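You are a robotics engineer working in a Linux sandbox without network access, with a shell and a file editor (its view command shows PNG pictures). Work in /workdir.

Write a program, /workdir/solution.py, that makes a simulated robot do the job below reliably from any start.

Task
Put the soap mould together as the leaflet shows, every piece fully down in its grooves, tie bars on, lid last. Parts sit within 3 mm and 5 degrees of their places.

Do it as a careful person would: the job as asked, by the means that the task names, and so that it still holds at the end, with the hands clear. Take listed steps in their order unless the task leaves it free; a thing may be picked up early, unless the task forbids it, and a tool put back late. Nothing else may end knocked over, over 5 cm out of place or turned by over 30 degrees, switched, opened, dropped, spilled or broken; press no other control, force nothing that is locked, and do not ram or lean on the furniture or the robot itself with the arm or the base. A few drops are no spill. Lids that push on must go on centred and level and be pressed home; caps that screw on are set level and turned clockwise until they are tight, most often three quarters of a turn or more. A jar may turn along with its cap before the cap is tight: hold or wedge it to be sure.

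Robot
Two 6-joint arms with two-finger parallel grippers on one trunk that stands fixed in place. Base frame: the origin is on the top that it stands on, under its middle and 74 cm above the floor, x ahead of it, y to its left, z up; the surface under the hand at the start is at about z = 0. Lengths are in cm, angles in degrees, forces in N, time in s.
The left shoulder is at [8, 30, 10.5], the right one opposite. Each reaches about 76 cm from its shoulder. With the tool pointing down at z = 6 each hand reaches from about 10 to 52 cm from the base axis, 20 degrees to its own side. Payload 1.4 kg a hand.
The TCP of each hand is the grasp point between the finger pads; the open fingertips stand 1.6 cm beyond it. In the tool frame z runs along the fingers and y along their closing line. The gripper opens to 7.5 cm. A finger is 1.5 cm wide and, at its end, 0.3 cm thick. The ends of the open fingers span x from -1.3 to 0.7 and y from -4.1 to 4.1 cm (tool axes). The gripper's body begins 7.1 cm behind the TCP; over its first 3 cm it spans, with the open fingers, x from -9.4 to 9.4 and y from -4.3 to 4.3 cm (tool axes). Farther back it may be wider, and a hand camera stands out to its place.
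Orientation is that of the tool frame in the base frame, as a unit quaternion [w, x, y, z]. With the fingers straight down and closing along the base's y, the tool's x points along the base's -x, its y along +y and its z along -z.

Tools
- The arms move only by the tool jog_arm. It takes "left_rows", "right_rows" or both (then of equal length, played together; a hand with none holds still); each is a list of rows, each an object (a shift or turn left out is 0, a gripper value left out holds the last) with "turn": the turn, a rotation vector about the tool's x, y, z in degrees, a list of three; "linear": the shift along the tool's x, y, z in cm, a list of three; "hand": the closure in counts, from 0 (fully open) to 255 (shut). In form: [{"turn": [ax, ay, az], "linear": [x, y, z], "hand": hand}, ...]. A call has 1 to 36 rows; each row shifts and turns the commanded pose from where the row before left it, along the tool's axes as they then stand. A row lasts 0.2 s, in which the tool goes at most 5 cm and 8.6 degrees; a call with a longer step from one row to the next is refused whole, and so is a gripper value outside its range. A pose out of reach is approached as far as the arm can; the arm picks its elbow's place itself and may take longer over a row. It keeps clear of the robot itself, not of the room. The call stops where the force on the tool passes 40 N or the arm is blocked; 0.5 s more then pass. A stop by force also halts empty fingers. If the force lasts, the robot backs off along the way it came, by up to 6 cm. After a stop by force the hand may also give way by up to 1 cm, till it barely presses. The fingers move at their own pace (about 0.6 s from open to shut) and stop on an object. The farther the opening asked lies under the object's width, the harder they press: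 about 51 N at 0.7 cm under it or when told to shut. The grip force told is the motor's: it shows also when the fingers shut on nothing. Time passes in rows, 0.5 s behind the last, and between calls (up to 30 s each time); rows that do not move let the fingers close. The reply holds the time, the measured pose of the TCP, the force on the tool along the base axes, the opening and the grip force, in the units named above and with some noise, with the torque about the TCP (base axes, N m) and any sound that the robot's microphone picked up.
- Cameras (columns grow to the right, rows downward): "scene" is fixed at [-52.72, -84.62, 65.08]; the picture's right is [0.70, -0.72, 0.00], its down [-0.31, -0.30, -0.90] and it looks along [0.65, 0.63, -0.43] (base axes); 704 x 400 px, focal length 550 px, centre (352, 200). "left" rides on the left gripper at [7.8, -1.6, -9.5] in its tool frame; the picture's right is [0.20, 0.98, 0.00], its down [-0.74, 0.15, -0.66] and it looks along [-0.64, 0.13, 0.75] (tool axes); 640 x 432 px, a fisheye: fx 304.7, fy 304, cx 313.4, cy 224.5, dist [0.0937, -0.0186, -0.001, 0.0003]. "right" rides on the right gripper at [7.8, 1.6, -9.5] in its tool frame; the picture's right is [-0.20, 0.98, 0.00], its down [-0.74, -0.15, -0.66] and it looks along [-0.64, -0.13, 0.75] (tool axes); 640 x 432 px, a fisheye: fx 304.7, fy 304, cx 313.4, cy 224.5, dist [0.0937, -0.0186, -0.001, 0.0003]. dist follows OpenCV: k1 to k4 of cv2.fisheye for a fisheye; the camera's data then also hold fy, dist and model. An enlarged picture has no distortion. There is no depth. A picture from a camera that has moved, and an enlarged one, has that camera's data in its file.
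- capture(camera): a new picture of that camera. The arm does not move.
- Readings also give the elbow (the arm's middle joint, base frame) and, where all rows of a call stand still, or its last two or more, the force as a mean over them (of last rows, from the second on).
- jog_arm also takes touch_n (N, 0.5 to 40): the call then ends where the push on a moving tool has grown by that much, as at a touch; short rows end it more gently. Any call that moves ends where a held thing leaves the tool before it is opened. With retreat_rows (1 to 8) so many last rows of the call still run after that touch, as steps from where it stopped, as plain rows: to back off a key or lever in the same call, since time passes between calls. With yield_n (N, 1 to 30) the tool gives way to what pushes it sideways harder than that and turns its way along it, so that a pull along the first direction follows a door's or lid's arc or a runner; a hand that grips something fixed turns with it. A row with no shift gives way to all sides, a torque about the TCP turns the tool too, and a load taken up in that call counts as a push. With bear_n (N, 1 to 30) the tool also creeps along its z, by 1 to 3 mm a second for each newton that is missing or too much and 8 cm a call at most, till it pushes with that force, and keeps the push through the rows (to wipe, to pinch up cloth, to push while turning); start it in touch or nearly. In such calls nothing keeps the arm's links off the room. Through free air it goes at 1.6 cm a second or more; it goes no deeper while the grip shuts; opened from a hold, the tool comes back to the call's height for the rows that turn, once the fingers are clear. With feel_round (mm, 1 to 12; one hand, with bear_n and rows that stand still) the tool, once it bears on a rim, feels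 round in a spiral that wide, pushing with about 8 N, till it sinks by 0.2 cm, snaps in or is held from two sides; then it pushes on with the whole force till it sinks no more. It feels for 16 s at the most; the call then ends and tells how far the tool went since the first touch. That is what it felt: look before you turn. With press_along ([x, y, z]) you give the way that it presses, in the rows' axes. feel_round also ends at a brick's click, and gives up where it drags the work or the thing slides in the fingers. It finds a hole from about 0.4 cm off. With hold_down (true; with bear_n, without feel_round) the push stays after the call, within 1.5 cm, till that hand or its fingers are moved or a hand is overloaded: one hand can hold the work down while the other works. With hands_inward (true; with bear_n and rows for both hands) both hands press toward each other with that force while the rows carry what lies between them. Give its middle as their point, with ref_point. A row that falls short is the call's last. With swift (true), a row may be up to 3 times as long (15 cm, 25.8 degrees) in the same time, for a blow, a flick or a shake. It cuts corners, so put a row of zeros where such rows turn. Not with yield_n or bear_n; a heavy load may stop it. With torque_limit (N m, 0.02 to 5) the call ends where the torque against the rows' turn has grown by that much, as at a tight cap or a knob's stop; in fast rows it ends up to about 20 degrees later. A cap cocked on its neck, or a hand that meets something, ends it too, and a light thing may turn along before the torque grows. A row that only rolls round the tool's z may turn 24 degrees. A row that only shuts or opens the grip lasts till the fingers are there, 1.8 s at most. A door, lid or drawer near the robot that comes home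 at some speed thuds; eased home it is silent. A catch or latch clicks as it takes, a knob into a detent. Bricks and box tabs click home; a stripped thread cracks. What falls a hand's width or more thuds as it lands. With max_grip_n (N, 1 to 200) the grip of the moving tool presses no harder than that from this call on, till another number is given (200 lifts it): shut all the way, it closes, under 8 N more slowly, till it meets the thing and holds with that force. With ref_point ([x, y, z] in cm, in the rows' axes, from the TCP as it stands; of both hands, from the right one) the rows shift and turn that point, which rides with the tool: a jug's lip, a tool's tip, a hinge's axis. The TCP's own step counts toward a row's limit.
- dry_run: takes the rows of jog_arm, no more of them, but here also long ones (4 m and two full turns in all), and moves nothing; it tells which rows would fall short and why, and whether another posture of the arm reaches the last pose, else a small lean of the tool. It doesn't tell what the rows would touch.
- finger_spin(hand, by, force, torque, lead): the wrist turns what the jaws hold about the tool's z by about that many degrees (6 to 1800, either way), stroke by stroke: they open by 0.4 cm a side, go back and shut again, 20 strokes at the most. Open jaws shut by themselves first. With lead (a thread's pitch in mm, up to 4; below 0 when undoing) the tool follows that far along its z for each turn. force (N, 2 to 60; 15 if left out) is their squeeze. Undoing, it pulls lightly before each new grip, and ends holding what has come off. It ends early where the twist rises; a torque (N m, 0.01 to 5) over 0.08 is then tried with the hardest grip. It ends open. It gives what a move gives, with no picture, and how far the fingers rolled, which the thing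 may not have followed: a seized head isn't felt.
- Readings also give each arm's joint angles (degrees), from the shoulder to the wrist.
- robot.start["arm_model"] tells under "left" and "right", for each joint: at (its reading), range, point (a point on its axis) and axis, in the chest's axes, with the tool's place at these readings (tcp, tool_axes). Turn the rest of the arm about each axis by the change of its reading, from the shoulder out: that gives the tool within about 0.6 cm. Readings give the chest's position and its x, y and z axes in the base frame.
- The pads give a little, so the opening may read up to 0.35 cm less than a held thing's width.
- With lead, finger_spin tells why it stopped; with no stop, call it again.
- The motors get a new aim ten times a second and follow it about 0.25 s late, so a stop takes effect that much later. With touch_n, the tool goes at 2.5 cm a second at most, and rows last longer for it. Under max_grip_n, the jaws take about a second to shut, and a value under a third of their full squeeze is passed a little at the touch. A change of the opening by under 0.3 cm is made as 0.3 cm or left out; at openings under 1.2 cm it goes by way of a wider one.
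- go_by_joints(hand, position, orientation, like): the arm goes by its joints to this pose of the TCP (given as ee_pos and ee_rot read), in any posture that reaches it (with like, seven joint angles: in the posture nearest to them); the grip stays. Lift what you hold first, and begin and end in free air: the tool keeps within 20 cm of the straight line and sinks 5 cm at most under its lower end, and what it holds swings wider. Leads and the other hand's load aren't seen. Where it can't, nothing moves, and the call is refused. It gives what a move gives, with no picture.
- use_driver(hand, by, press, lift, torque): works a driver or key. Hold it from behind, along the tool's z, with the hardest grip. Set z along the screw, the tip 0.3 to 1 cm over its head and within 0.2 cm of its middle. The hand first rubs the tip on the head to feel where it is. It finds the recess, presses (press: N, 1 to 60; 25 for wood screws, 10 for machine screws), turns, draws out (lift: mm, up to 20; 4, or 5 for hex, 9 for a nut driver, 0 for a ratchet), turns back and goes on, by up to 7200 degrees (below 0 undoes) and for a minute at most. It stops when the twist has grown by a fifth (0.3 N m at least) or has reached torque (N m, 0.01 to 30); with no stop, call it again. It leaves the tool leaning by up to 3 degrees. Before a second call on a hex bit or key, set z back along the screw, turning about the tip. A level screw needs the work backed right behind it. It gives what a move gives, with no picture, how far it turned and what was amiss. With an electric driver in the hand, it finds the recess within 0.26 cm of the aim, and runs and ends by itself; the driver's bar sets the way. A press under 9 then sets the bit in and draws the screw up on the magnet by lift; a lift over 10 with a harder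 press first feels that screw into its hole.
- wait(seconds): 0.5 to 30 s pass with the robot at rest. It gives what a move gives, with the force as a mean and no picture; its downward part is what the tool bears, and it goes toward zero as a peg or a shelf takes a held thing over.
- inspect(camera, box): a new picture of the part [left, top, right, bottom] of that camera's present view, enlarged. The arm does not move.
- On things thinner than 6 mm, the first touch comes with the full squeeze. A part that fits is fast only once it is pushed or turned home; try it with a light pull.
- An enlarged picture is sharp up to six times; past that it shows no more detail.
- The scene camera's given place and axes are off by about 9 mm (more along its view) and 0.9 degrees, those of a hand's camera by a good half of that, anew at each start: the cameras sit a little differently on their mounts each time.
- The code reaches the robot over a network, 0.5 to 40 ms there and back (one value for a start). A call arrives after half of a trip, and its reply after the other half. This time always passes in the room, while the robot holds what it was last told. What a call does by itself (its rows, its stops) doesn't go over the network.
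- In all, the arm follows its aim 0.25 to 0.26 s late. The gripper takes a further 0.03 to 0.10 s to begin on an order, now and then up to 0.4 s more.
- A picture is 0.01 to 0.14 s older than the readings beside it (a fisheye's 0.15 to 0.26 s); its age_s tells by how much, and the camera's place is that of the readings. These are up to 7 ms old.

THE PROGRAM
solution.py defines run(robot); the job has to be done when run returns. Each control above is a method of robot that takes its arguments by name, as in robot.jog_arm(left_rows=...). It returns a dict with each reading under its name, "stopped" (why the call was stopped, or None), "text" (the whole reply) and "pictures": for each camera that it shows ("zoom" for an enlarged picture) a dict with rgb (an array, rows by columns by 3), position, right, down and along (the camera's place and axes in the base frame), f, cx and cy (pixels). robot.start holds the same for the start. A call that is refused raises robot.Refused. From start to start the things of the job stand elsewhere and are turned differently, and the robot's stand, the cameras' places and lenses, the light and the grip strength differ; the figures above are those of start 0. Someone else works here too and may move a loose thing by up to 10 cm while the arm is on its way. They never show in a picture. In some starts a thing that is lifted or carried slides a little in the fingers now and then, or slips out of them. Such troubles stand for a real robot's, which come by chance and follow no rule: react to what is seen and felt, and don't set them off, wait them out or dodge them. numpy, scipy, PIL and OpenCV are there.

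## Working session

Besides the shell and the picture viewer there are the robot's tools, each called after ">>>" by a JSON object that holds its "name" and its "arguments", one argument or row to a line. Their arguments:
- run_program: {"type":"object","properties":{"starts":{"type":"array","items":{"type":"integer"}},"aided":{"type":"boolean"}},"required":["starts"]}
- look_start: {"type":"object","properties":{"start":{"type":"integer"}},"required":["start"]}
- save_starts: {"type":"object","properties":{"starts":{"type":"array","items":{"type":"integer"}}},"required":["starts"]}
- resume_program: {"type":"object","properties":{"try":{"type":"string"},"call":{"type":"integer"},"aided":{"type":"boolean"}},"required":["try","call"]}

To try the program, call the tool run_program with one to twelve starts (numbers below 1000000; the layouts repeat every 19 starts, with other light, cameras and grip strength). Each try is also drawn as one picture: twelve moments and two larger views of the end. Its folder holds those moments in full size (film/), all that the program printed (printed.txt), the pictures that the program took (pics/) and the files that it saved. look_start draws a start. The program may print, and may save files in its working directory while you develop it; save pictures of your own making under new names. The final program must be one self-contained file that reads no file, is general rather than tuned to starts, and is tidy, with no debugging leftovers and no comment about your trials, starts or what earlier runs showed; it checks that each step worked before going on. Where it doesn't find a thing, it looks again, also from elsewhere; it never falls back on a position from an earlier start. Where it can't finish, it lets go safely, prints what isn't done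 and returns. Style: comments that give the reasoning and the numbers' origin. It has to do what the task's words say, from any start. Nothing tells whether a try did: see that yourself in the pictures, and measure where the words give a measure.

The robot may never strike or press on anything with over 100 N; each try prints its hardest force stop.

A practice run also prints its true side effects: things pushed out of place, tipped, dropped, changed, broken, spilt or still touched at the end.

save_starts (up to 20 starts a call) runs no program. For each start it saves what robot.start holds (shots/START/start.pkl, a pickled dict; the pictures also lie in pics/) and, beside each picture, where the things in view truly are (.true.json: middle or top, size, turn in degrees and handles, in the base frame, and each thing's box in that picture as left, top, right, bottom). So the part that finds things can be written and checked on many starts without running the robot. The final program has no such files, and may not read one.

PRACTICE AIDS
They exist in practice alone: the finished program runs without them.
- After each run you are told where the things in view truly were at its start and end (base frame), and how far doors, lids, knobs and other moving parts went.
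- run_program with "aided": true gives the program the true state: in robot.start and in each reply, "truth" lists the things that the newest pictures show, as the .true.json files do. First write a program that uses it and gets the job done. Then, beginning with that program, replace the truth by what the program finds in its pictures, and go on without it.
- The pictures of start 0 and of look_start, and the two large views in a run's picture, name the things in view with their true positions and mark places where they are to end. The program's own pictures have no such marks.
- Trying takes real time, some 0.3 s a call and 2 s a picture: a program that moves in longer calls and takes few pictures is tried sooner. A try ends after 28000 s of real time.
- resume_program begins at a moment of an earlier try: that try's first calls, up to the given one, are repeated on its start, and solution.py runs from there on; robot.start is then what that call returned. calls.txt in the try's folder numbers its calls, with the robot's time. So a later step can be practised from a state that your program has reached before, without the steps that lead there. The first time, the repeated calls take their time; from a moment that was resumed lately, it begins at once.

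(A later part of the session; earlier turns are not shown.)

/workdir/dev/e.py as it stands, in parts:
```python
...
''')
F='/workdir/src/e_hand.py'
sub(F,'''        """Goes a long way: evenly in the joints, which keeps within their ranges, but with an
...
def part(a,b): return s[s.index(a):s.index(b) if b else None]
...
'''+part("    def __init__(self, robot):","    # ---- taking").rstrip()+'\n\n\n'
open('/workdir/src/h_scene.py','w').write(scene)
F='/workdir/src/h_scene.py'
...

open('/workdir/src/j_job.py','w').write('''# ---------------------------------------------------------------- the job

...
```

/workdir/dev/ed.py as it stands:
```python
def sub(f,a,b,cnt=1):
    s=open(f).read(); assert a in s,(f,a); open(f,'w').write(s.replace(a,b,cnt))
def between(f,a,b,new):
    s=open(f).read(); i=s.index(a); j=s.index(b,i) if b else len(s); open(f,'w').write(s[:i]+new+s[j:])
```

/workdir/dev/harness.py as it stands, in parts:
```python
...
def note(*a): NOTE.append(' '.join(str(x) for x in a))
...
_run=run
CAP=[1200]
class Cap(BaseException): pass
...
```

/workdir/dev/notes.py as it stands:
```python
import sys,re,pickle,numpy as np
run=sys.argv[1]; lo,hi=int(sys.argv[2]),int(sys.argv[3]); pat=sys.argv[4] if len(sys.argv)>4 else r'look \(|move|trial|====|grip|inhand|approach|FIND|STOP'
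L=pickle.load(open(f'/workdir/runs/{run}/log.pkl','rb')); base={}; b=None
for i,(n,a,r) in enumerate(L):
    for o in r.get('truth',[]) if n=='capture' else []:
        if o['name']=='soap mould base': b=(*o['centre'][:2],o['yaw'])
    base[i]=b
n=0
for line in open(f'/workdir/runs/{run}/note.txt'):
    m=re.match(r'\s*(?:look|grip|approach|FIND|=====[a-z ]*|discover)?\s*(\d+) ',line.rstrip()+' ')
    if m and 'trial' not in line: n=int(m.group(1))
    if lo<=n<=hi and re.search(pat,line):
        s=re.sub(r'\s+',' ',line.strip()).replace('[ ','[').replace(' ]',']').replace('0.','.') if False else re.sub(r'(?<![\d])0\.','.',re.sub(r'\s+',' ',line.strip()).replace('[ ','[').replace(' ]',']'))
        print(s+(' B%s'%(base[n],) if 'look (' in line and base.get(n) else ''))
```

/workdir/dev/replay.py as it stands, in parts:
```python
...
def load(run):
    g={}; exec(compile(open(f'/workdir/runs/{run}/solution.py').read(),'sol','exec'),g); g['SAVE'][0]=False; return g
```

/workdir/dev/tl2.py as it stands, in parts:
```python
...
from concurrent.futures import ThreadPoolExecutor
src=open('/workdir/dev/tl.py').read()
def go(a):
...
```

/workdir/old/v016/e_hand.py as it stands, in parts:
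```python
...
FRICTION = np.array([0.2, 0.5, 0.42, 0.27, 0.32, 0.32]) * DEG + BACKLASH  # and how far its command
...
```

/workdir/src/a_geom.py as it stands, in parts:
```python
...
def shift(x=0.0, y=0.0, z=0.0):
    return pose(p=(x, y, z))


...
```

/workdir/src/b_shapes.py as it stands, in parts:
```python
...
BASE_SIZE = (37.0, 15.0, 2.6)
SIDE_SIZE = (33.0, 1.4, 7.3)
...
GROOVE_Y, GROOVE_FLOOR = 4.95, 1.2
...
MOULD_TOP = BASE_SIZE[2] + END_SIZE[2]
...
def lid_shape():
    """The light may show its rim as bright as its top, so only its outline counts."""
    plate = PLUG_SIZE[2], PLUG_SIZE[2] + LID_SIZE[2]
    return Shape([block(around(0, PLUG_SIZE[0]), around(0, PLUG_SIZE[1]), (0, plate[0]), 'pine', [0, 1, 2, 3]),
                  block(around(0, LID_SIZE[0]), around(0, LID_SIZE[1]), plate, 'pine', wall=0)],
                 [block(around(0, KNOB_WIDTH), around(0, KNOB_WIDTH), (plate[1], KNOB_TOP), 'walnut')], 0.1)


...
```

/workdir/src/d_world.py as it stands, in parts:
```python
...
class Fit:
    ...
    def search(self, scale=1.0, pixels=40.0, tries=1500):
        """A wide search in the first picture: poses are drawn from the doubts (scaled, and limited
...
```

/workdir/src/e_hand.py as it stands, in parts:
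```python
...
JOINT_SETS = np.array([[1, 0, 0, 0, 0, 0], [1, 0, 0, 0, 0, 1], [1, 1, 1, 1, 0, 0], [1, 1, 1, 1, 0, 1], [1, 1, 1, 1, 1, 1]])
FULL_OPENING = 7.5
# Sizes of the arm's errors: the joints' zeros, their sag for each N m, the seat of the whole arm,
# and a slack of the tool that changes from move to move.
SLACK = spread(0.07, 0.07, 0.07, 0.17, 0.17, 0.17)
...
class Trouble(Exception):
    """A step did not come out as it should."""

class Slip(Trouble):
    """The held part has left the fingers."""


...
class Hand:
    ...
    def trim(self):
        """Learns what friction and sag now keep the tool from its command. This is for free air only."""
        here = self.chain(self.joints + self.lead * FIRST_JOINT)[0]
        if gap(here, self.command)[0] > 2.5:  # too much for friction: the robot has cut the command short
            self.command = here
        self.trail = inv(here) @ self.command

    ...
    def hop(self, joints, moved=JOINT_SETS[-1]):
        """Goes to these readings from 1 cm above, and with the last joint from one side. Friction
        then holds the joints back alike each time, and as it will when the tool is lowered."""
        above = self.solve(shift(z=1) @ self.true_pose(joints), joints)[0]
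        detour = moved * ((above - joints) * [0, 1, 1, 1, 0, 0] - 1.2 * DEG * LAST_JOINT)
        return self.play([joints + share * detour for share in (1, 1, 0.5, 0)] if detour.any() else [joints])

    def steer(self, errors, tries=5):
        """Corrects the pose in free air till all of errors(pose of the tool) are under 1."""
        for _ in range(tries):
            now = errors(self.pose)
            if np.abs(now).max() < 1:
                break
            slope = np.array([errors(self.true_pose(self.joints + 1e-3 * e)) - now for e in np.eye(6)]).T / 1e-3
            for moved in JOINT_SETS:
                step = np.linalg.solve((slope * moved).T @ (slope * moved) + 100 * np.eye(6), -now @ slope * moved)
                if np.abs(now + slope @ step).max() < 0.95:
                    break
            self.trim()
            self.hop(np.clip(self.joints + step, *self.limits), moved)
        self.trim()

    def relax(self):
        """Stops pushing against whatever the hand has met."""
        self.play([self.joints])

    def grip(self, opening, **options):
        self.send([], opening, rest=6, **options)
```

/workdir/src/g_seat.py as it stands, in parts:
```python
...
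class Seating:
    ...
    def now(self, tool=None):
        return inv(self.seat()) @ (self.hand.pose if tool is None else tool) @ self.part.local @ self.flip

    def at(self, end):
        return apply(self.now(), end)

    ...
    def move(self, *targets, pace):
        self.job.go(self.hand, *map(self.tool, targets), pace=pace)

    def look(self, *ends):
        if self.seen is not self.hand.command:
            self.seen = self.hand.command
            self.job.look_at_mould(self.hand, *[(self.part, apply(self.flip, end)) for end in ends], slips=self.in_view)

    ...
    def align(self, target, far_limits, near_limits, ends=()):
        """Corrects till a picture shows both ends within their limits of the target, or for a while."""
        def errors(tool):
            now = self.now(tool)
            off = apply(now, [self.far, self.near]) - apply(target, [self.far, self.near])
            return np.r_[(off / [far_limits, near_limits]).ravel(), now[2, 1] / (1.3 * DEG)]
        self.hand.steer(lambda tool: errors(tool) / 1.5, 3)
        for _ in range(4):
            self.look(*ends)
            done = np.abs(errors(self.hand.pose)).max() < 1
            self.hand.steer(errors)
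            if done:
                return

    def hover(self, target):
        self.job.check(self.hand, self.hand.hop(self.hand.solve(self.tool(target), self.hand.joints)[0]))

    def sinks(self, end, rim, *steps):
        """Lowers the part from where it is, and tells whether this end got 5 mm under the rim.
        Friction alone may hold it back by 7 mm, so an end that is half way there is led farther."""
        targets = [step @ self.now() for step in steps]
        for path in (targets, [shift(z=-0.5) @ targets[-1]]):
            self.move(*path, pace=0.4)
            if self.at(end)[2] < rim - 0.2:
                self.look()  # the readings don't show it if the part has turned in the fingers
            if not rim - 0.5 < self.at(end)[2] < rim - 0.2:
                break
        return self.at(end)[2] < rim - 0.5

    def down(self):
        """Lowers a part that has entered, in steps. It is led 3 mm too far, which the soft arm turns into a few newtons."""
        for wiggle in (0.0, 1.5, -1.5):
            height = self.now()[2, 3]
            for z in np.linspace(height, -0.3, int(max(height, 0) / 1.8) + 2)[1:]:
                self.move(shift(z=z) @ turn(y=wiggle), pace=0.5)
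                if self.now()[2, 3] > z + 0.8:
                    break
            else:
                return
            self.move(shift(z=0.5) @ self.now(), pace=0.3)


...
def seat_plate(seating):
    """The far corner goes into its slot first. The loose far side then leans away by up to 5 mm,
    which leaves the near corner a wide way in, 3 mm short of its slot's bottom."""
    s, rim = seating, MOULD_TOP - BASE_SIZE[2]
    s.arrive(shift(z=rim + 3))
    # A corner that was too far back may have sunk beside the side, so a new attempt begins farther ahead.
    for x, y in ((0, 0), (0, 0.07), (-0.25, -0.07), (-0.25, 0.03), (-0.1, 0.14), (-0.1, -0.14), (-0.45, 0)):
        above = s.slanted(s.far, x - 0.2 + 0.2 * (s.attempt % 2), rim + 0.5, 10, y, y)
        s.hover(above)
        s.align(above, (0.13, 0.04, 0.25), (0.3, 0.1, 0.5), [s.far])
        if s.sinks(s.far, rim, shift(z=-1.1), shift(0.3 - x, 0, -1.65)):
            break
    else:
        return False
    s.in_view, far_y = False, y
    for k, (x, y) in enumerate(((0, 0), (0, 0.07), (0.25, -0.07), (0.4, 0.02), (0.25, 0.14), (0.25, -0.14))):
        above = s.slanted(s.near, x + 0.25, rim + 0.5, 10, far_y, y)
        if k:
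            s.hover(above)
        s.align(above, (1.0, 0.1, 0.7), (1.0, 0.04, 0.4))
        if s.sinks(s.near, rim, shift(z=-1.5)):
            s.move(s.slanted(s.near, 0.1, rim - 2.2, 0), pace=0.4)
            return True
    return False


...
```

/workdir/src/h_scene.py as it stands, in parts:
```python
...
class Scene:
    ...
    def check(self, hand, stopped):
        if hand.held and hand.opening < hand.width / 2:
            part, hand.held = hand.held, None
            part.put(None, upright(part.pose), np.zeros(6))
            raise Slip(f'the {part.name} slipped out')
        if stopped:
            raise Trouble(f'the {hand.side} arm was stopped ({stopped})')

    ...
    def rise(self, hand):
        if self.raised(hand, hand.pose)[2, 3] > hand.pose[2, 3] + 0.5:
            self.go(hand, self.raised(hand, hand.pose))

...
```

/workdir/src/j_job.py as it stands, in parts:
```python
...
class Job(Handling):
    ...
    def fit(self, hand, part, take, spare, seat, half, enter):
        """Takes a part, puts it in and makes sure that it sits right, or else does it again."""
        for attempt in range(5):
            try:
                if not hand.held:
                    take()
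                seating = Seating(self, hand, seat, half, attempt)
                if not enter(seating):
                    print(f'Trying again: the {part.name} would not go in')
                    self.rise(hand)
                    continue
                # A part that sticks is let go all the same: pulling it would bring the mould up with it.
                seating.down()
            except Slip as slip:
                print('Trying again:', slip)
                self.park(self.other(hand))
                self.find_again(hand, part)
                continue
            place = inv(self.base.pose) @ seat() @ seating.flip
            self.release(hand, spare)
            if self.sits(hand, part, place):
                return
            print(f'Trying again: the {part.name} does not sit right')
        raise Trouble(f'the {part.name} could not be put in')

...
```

```bash
cd /workdir && sed -i "s/KNOB_TOP), 'walnut')\], 0.1)/KNOB_TOP), 'walnut')], 0.24)/" src/b_shapes.py && python3 dev/notes.py 026_start12 340 388 'look \(|move|trial|====|grip|inhand|approach|FIND|STOP|hop' | cut -c1-200; python3 - <<'E'
import pickle
L=pickle.load(open('/workdir/runs/026_start12/log.pkl','rb'))
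for i in range(355,412):
    n,a,r=L[i]
    if n=='capture': print(i,[(o['name'][0],o['centre'],o['yaw'],o['tilt']) for o in r['truth'] if o['name']=='grooved side' or o['name']=='divider' and o['centre'][2]>5.6])
E
```

```text
grip 340 (2.11,) 2.11 .1
===== divider 342
hop 349 [1 0 0 0 0 1] [.62 . . . . 1.35] miss [-.2 . .23 -.18 . -.11]
approach 351 divider True [-.16 .01 .02 -.25 -.27 .21] grasp [. . 3.85] 180
grip 352 (0,) .31 59.9
hop 359 [1 1 1 1 1 1] [.75 11.17 -12.95 11.13 2.51 .32] miss [-.29 .71 -2.36 .84 -.11 -.34]
hop 360 [1 1 1 1 0 0] [.23 .13 .92 .42 . .] miss [.04 .31 -.01 -.02 .13 .1]
362 look (-.00 -.03) far [-.22 -.06 6.17] near [-.05 -.08 8.] roll .0 F [-.2 .4 1.2] tilt [-.4 .9] ERR [.04 .12 -.14] tilt 11/11 B(28.2, 5.7, -31.0)
hop 363 [1 1 1 1 0 0] [.07 -.54 .24 -.21 . .] miss [-.03 .69 -.5 .33 . .13]
hop 364 [1 1 1 1 0 0] [.02 -.59 .34 -.2 . .] miss [-.02 .55 -.26 .21 . .]
hop 365 [1 1 1 1 0 0] [.01 -.56 .29 -.24 . .] miss [-.01 -.03 .42 -.39 -. -.02]
367 look (-.01 -.02) far [-.19 .04 6.31] near [-.03 . 8.07] roll -.0 F [1.4 1.3 1.2] tilt [-.5 1.] ERR [.04 .17 -.04] tilt 11/11 B(28.2, 5.7, -31.0)
hop 368 [1 0 0 0 0 0] [-.05 . . . . .] miss [. -.08 .21 -.16 . .06]
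370 look (.01 -.01) far [-.25 .05 6.18] near [-.09 .02 7.95] roll .0 F [1. 1.7 1.3] tilt [-.4 1.] ERR [.02 .12 -.16] tilt 11/11 B(28.2, 5.7, -31.0)
hop 371 [1 1 1 1 0 0] [-.05 -.36 -.03 -.06 . .] miss [.05 .38 -1. .88 . .08]
hop 372 [1 0 0 0 0 0] [-.06 . . . . .] miss [.06 -.16 .42 -.31 .06 .08]
374 look (.04 .04) far [-.29 -.03 6.56] near [-.13 -.04 8.3] roll .0 F [.9 1.2 .2] tilt [-.5 1.] ERR [.04 .16 -.2] tilt 10/10 B(28.2, 5.7, -31.0)
375 move far [.02 -. 5.42] near [.16 . 7.07] roll -.0 F [2.1 1.5 -.2] tilt [-.5 1.]
376 look (-.00 .00) far [.01 -.05 5.42] near [.15 -.04 7.06] roll .1 F [2.1 1.5 -.2] tilt [-.4 1.] ERR [.04 .06 -.18] tilt 10/10 B(28.2, 5.7, -31.0)
trial True depth .58
hop 377 [1 1 1 1 0 0] [.08 .63 .34 -.54 . .] miss [.14 -.38 -1.19 -.48 .27 .03]
hop 378 [1 1 1 1 0 0] [-.03 .52 .96 .59 . .] miss [.03 -.74 -.32 -1.19 . .07]
hop 379 [1 1 1 1 0 0] [-.04 .44 .79 .74 . .] miss [. -.81 -.08 -1.39 -.09 .08]
hop 380 [1 1 1 1 0 0] [-.06 .43 .66 .83 . .] miss [.06 -.6 -.29 -1.06 . .13]
hop 381 [1 1 1 1 0 0] [-.09 .46 .51 .79 . .] miss [.06 -.58 -.25 -.93 . .]
382 look (-.07 -.02) far [.67 -.1 5.87] near [.75 -.05 7.1] roll -.1 F [.2 .7 10.8] tilt [-.3 -2.6] ERR [.13 .14 -.12] tilt 7/7 B(28.2, 5.7, -31.0)
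hop 383 [1 1 1 1 0 0] [.01 .71 .36 .63 . .] miss [-.01 -.53 -.68 -.43 . -.01]
hop 384 [1 1 1 1 0 0] [.01 .68 .45 .63 . .] miss [-.01 -.89 .12 -1.13 -.13 .]
hop 385 [1 1 1 1 0 0] [-.05 .58 .35 .7 . .] miss [.05 -.66 -.1 -.81 .02 .]
hop 386 [1 1 1 1 0 0] [-.04 .57 .23 .69 . .] miss [.04 -.54 -.31 -.61 . .]
hop 387 [1 1 1 1 0 0] [-.04 .58 .24 .67 . .] miss [.04 -.73 .22 -1.12 .09 .11]
388 look (-.09 -.02) far [.83 -.11 5.86] near [.9 -.05 6.95] roll -.0 F [-1.5 -.1 17.3] tilt [-.4 -3.3] ERR [.11 .16 -.19] tilt 6/7 B(28.2, 5.7, -31.0)
hop 389 [1 1 1 1 0 0] [-.02 .58 .25 1.04 . .] miss [.02 -.65 .21 -1.36 . .04]
hop 390 [1 1 1 1 0 0] [-.03 .47 .06 1.08 . .] miss [. -.37 -.18 -.9 -.05 .]
hop 391 [1 1 1 1 0 0] [-.02 .44 .07 .99 . .] miss [.02 -.42 -.06 -1.01 . .]
hop 392 [1 1 1 1 0 0] [-.03 .42 .06 1.01 . .] miss [-.01 -.23 -.22 -.82 -.07 .11]
hop 393 [1 1 1 1 0 0] [-.04 .35 .05 .91 . .] miss [-.01 -.38 .41 -1.27 -.02 .]
355 [('g', [30.8, 9.9, 5.8], -31.0, 0), ('g', [25.6, 1.5, 5.8], 149.0, 0), ('d', [35.7, -19.0, 14.5], -5.0, 3)]
358 [('g', [30.8, 9.9, 5.8], -31.0, 0), ('g', [25.6, 1.5, 5.8], 149.0, 0), ('d', [31.3, 3.0, 14.7], -31.0, 1)]
361 [('g', [30.8, 9.9, 5.8], -31.0, 0), ('g', [25.6, 1.5, 5.8], 149.0, 0), ('d', [32.1, 3.6, 12.5], -31.0, 11)]
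366 [('g', [30.8, 9.9, 5.8], -31.0, 0), ('g', [25.6, 1.5, 5.8], 149.0, 0), ('d', [32.0, 3.6, 12.5], -31.0, 11)]
369 [('g', [30.8, 9.9, 5.8], -31.0, 0), ('g', [25.6, 1.5, 5.8], 149.0, 0), ('d', [32.0, 3.6, 12.5], -31.0, 11)]
373 [('g', [30.8, 9.9, 5.8], -31.0, 0), ('g', [25.6, 1.5, 5.8], 149.0, 0), ('d', [32.0, 3.5, 12.9], -32.0, 10)]
376 [('g', [30.8, 9.9, 5.8], -31.0, 0), ('g', [25.6, 1.5, 5.8], 149.0, 0), ('d', [32.2, 3.8, 11.7], -32.0, 10)]
382 [('g', [30.9, 10.2, 5.8], -31.0, 3), ('g', [25.6, 1.5, 5.8], 149.0, 0), ('d', [32.5, 4.4, 11.9], -32.0, 7)]
388 [('g', [30.9, 10.2, 5.8], -31.0, 4), ('g', [25.6, 1.5, 5.8], 149.0, 0), ('d', [32.6, 4.5, 11.9], -32.0, 6)]
394 [('g', [30.9, 10.2, 5.8], -31.0, 4), ('g', [25.6, 1.5, 5.8], 149.0, 0), ('d', [32.7, 4.5, 11.8], -32.0, 6)]
398 [('g', [30.9, 10.2, 5.8], -31.0, 4), ('g', [25.5, 1.2, 5.8], 149.0, 4), ('d', [32.1, 3.7, 9.3], -32.0, 25)]
410 [('g', [30.8, 9.9, 5.8], -31.0, 0), ('g', [25.6, 1.5, 5.8], 149.0, 0), ('d', [35.4, -20.1, 7.9], -5.0, 35)]
```

```bash
cd /workdir && cat > /tmp/a.py <<'E'
import pickle,glob,re,numpy as np
np.set_printoptions(precision=2,suppress=True,linewidth=200)
for run in sorted(glob.glob('/workdir/runs/02[246]_*')):
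    L=pickle.load(open(run+'/log.pkl','rb')); S=pickle.load(open(run+'/snaps.pkl','rb'))
    F=[];T=[]
    for n,a,r in L:
        if n=='jog_arm':
            s='left' if 'left_rows' in a else 'right'
            if r[s+'_ee_pos'][2]>13.5: F.append(np.linalg.norm(r[s+'_wrist_force']))
    T=[np.linalg.norm(S[n]['hands'][L[n][1]['camera']=='right']['trail'][:3,3]) for n in S]
    D={}; st=None
    for l in open(run+'/note.txt'):
        if l.startswith('====='): st=l.split()[1]; k=0
        m=re.search(r'trial (True|False) depth (\S+)',l)
        if m and st in('end','divider'):
            D.setdefault((k%2,m[1][0]),[]).append(float(m[2])); k+=m[1]=='True'
    print(run[14:],'F',np.percentile(F,[50,99,100]),'trail',np.percentile(T,[50,95,100]),{k:(min(v),max(v)) for k,v in D.items()})
E
python3 /tmp/a.py
```

```text
022_start0 F [1.74 4.91 6.04] trail [0.46 0.79 0.9 ] {(0, 'T'): (0.54, 1.06), (1, 'T'): (0.56, 1.13)}
022_start10 F [1.9  4.45 5.59] trail [0.42 0.76 0.85] {(0, 'T'): (0.66, 1.41), (1, 'T'): (0.67, 1.14), (0, 'F'): (-0.19, -0.19)}
022_start18 F [1.52 4.92 5.01] trail [0.42 0.72 0.8 ] {(0, 'T'): (0.51, 0.95), (1, 'T'): (0.59, 1.04)}
022_start2 F [1.71 5.77 6.34] trail [0.37 1.14 1.45] {(0, 'T'): (0.73, 1.14), (1, 'T'): (0.63, 1.09)}
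022_start3 F [1.82 5.16 6.73] trail [0.36 0.74 0.82] {(0, 'T'): (0.61, 1.17), (1, 'T'): (0.52, 0.89)}
022_start6 F [1.81 3.03 3.11] trail [0.24 0.55 0.57] {}
024_start0 F [1.85 4.47 4.63] trail [0.45 0.67 0.76] {(0, 'T'): (0.62, 1.4), (1, 'T'): (0.7, 1.4)}
024_start10 F [1.84 5.32 5.81] trail [0.44 0.72 0.8 ] {(0, 'T'): (0.68, 1.12), (1, 'T'): (0.51, 1.06)}
024_start18 F [1.72 5.16 5.92] trail [0.37 0.76 2.29] {(0, 'T'): (0.7, 1.01), (1, 'T'): (0.53, 0.93)}
024_start5 F [1.75 4.34 5.67] trail [0.39 0.74 0.91] {(0, 'T'): (0.53, 1.13), (1, 'T'): (0.63, 1.04)}
024_start7 F [1.75 4.17 4.31] trail [0.4  0.69 0.77] {(0, 'T'): (0.73, 1.13), (1, 'T'): (0.58, 1.06)}
024_start8 F [1.65 4.69 6.04] trail [0.42 0.8  1.05] {(0, 'T'): (0.66, 1.09), (1, 'F'): (0.08, 0.08), (1, 'T'): (0.71, 1.32)}
026_start0 F [1.99 6.23 7.32] trail [0.37 0.92 2.26] {(0, 'T'): (0.67, 1.35), (1, 'T'): (0.67, 1.36)}
026_start12 F [1.74 4.43 4.45] trail [0.38 0.66 1.67] {(0, 'T'): (0.58, 0.98), (1, 'T'): (0.63, 1.17)}
026_start15 F [2.02 5.26 6.37] trail [0.47 1.11 2.07] {(0, 'T'): (0.64, 0.99), (1, 'T'): (0.62, 1.57)}
026_start18 F [1.98 4.42 6.  ] trail [0.34 0.72 0.79] {(0, 'T'): (0.73, 1.06), (1, 'T'): (0.65, 0.98)}
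026_start7 F [1.48 5.09 6.6 ] trail [0.4  0.67 0.76] {(0, 'T'): (0.65, 1.09), (1, 'T'): (0.66, 0.93)}
026_start8 F [2.1  4.81 6.1 ] trail [0.31 0.75 2.43] {(0, 'T'): (0.6, 1.36), (1, 'T'): (0.67, 1.29)}
```

```bash
cd /workdir && python3 - <<'E'
import sys; sys.path.insert(0,'/workdir/dev')
from ed import *
Hh='/workdir/src/e_hand.py'; G='/workdir/src/g_seat.py'; J='/workdir/src/j_job.py'
sub(Hh,'''        """Corrects the pose in free air till all of errors(pose of the tool) are under 1."""
''','''        """Corrects the pose in free air till all of errors(pose of the tool) are under 1. If it meets
        something on the way down, it takes back what it had put down to friction, and says False."""
        trail = self.trail
''')
sub(Hh,'''            self.hop(np.clip(self.joints + step, *self.limits), moved)
        self.trim()
''','''            self.hop(np.clip(self.joints + step, *self.limits), moved)
            if self.force[2] > FRICTION:
                self.trail = trail
                self.relax()
                return False
        self.trim()
        return True
''')
sub(Hh,"FULL_OPENING = 7.5\n","FULL_OPENING = 7.5\nFRICTION = 9.0  # N; in free air the force reads up to 7\n")
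sub(Hh,'''class Slip(Trouble):''','''class Jam(Trouble):
    """The hand or its load has met something that is in the way."""


class Slip(Trouble):''')
sub('/workdir/src/h_scene.py',"raise Trouble(f'the {hand.side} arm was stopped ({stopped})')","raise Jam(f'the {hand.side} arm was stopped ({stopped})')")
between(G,"        self.hand.steer(lambda tool: errors(tool) / 1.5, 3)","    def hover(",'''        free = self.hand.steer(lambda tool: errors(tool) / 1.5, 3)
        for _ in range(4 * free):
            self.look(*ends)
            done = np.abs(errors(self.hand.pose)).max() < 1
            free = self.hand.steer(errors)
            if done or not free:
                break
        if not free:
            raise Jam(f'the {self.part.name} met something before it was lined up')

''')
between(G,"    def sinks(","    def down(",'''    def sinks(self, end, rim, *steps, depth=0.5):
        """Lowers the part from where it is, and tells whether this end got so deep under the rim.
        Friction alone may hold it back by 7 mm, so an end that has begun to go in is led farther."""
        targets = [step @ self.now() for step in steps]
        for path in (targets, [shift(z=-0.5) @ targets[-1]]):
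            self.move(*path, pace=0.4)
            if self.at(end)[2] < rim - 0.2:
                self.look()  # the readings don't show it if the part has turned in the fingers
            if not rim - depth < self.at(end)[2] < rim - 0.2:
                break
        return self.at(end)[2] < rim - depth

''')
sub(G,"s, rim = seating, MOULD_TOP - BASE_SIZE[2]\n","s, rim = seating, GROOVE_FLOOR + SIDE_SIZE[2] - BASE_SIZE[2]\n")
sub(G,"shift(0.3 - x, 0, -1.65)):","shift(0.3 - x, 0, -1.65), depth=0.7):")
sub(G,"        if s.sinks(s.near, rim, shift(z=-1.5)):","        if s.at(s.far)[2] > rim - 0.3:\n            break\n        if s.sinks(s.near, rim, shift(z=-1.5)):")
between(J,"                if not enter(seating):","            except Slip as slip:",'''                if not enter(seating):
                    raise Jam(f'the {part.name} would not go in')
                # A part that sticks is let go all the same: pulling it would bring the mould up with it.
                seating.down()
            except Jam as jam:
                print('Trying again:', jam)
                self.rise(hand)
                continue
''')
sub('/workdir/dev/harness.py',"CAP=[1200]","CAP=[1500]")
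E
grep -n "def _(old,s,\*a,\*\*k):" dev/harness.py | head -3; for s in 0 7; do echo == $s; awk '/===== tie/{f++} /===== clearing the right/{f=0} f>=1' runs/026_start$s/note.txt | grep -E "=====|FIND|approach|discover|measure" | cut -c1-200 | head -40; done; grep -h measure runs/026_start{8,18,15}/note.txt; python3 dev/notes.py 026_start15 0 60 'look|FIND|approach|discover|===' | tail -12
```

```text
33:def _(old,s,*a,**k):
37:def _(old,s,*a,**k): old(s,*a,**k); show(s,'move')
40:def _(old,s,*a,**k):
== 0
===== tie bar 440
  discover 443 tie bar True [ 22.67 -30.62   1.44] -7 [0. 0. 1.]
  discover 443 tie bar False
  measure 450 tie bar True [ 0.03 -0.   -0.07 -0.08  0.07 -0.09] [ 22.7  -30.63   1.37] -7 [-0. -0.  1.]
  approach 458 tie bar True [-0.01  0.04 -0.07 -0.27 -0.55 -0.22] grasp [1.5 0.  2.5] 180
===== tie bar 476
  discover 478 tie bar False
FIND 478 tie bar
  discover 480 tie bar True [ 16.26 -37.66   1.47] -32 [-0.  0.  1.]
  measure 486 tie bar True [ 0.    0.07 -0.06  0.18 -0.08 -0.07] [ 16.3  -37.6    1.41] -32 [-0.    0.01  1.  ]
  approach 551 tie bar True [ 0.08  0.06  0.05  0.04 -0.69 -0.54] grasp [1.5  0.44 2.44] -176
FIND 555 put_back
FIND 563 tie bar
  discover 564 tie bar True [ 33.77 -22.65   3.  ] -1 [-0.   -0.01  1.  ]
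  measure 571 tie bar True [-0.    0.01 -0.04  0.7  -0.17  0.11] [ 33.77 -22.64   2.97] -1 [0. 0. 1.]
  approach 578 tie bar True [-0.08 -0.04 -0.06 -0.09  0.33  0.34] grasp [0.  0.  2.1] 180
== 7
===== tie bar 511
  discover 514 tie bar True [ 37.91 -35.25   1.39] 36 [-0.  0.  1.]
  discover 514 tie bar True [ 22.39 -37.48   1.39] -7 [ 0. -0.  1.]
  measure 571 tie bar True [ 0.04  0.01  0.02 -0.33 -0.22  0.15] [ 37.96 -35.22   1.41] 36 [ 0. -0.  1.]
  approach 578 tie bar True [-0.19  0.    0.01 -0.25 -0.12 -0.26] grasp [0.  0.  2.1] 180
===== tie bar 609
  measure 813 tie bar True [-0.06  0.1   0.1  -0.13  0.42 -0.6 ] [ 22.3  -37.33   1.52] -7 [-0.01  0.01  1.  ]
  approach 867 tie bar True [-0.06  0.   -0.05  0.02  0.07 -0.04] grasp [ 3.   -0.22  2.48] 177
  measure 424 tie bar True [ 0.08  0.   -0.06  0.37  0.76  0.09] [ 39.4  -36.24   1.4 ] 4 [-0.02  0.    1.  ]
  measure 462 tie bar True [-0.01 -0.01  0.03  0.52  0.13 -0.13] [ 19.82 -34.01   1.48] 32 [-0.  0.  1.]
  measure 504 lid True [-0.05 -0.06 -0.05  0.06 -0.2   0.13] [32.17 28.43  1.13] -33 [-0.06  0.1   0.99]
  measure 409 tie bar True [ 0.03  0.11  0.16 -0.53  0.1   0.08] [ 47.64 -45.65   1.45] 59 [-0.   -0.01  1.  ]
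  measure 460 tie bar True [ 0.03  0.04  0.04  0.57  0.12 -0.68] [ 17.87 -45.7    1.26] -58 [0.16 0.24 0.96]
  measure 511 lid True [-0.07 -0.04  0.03 -0.33 -0.09 -0.02] [39.23 27.87  1.37] 7 [ 0. -0.  1.]
  measure 460 tie bar True [ 0.11  0.08  0.01  0.86 -0.05  0.41] [ 51.5  -32.71   1.44] -51 [0.01 0.02 1.  ]
  measure 497 tie bar True [ 0.   -0.03  0.01 -0.71 -0.01  0.14] [ 18.99 -32.79   1.44] -55 [ 0.   -0.01  1.  ]
  measure 532 lid True [ 0.01  0.02 -0.01 -0.45 -0.06  0.02] [37.46 41.1   1.37] -1 [-0.   -0.01  1.  ]
  measure 796 lid False [-0.23 -0.79  1.35 -2.27 -1.93 -1.18] [27.64  5.79  8.47] -35 [ 0.04 -0.    1.  ]
  measure 803 lid True [-0.05  0.02  0.03 -0.05  0.11 -0.04] [27.61  5.16  8.41] -33 [-0.   -0.05  1.  ]
look 38 right .85 385 inn [.06 -.01 .06 .23 -.09 .28] chi 2.6
look 43 right .94 518 inn [-.01 -.12 -.14 .08 .28 -.14] chi 4.1
===== side 45
look 48 left .93 556 inn [-.09 .19 .14 .05 -.2 .09] chi 4.7
look 50 left .94 661 inn [-.01 -.2 -.12 .12 -.04 -.28] chi 5.6
approach 51 side False [-.36 .01 -.81 -.46 -1.14 .22] grasp [. . 5.8] 0
FIND 51 stand
look 52 left .94 127 inn [-.02 .02 -. .02 .14 -.09] chi 1.9
discover 52 stand True [38.28 47.15 .04] -1 [-. -. 1.]
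look 56 left .96 526 inn [.03 .01 -.02 .15 -. -.08] chi 2.0
look 58 left .92 657 inn [-.03 -. .02 -.07 .05 -.17] chi 2.2
look 60 left .94 716 inn [.04 .03 .01 .05 .07 .03] chi 2.5
```

```bash
cd /workdir && cat dev/mk.sh && wc -l src/*.py dev/harness.py dev/tools.py && dev/mk.sh && python3 -m py_compile solution.py && echo ok && ls
```

```text
#!/bin/bash
cd /workdir; cat src/[a-z]_*.py dev/tools.py dev/harness.py "$@" > solution.py; python3 -m py_compile solution.py && wc -l solution.py
   105 src/a_geom.py
   180 src/b_shapes.py
   164 src/c_vision.py
   187 src/d_world.py
   337 src/e_hand.py
   134 src/f_find.py
   179 src/g_seat.py
   242 src/h_scene.py
   235 src/i_take.py
   233 src/j_job.py
    17 src/z_run.py
   109 dev/harness.py
    26 dev/tools.py
  2148 total
2148 solution.py
ok
__pycache__
dev
mont.py
old
pics
runs
shots
solution.py
src
start0
```

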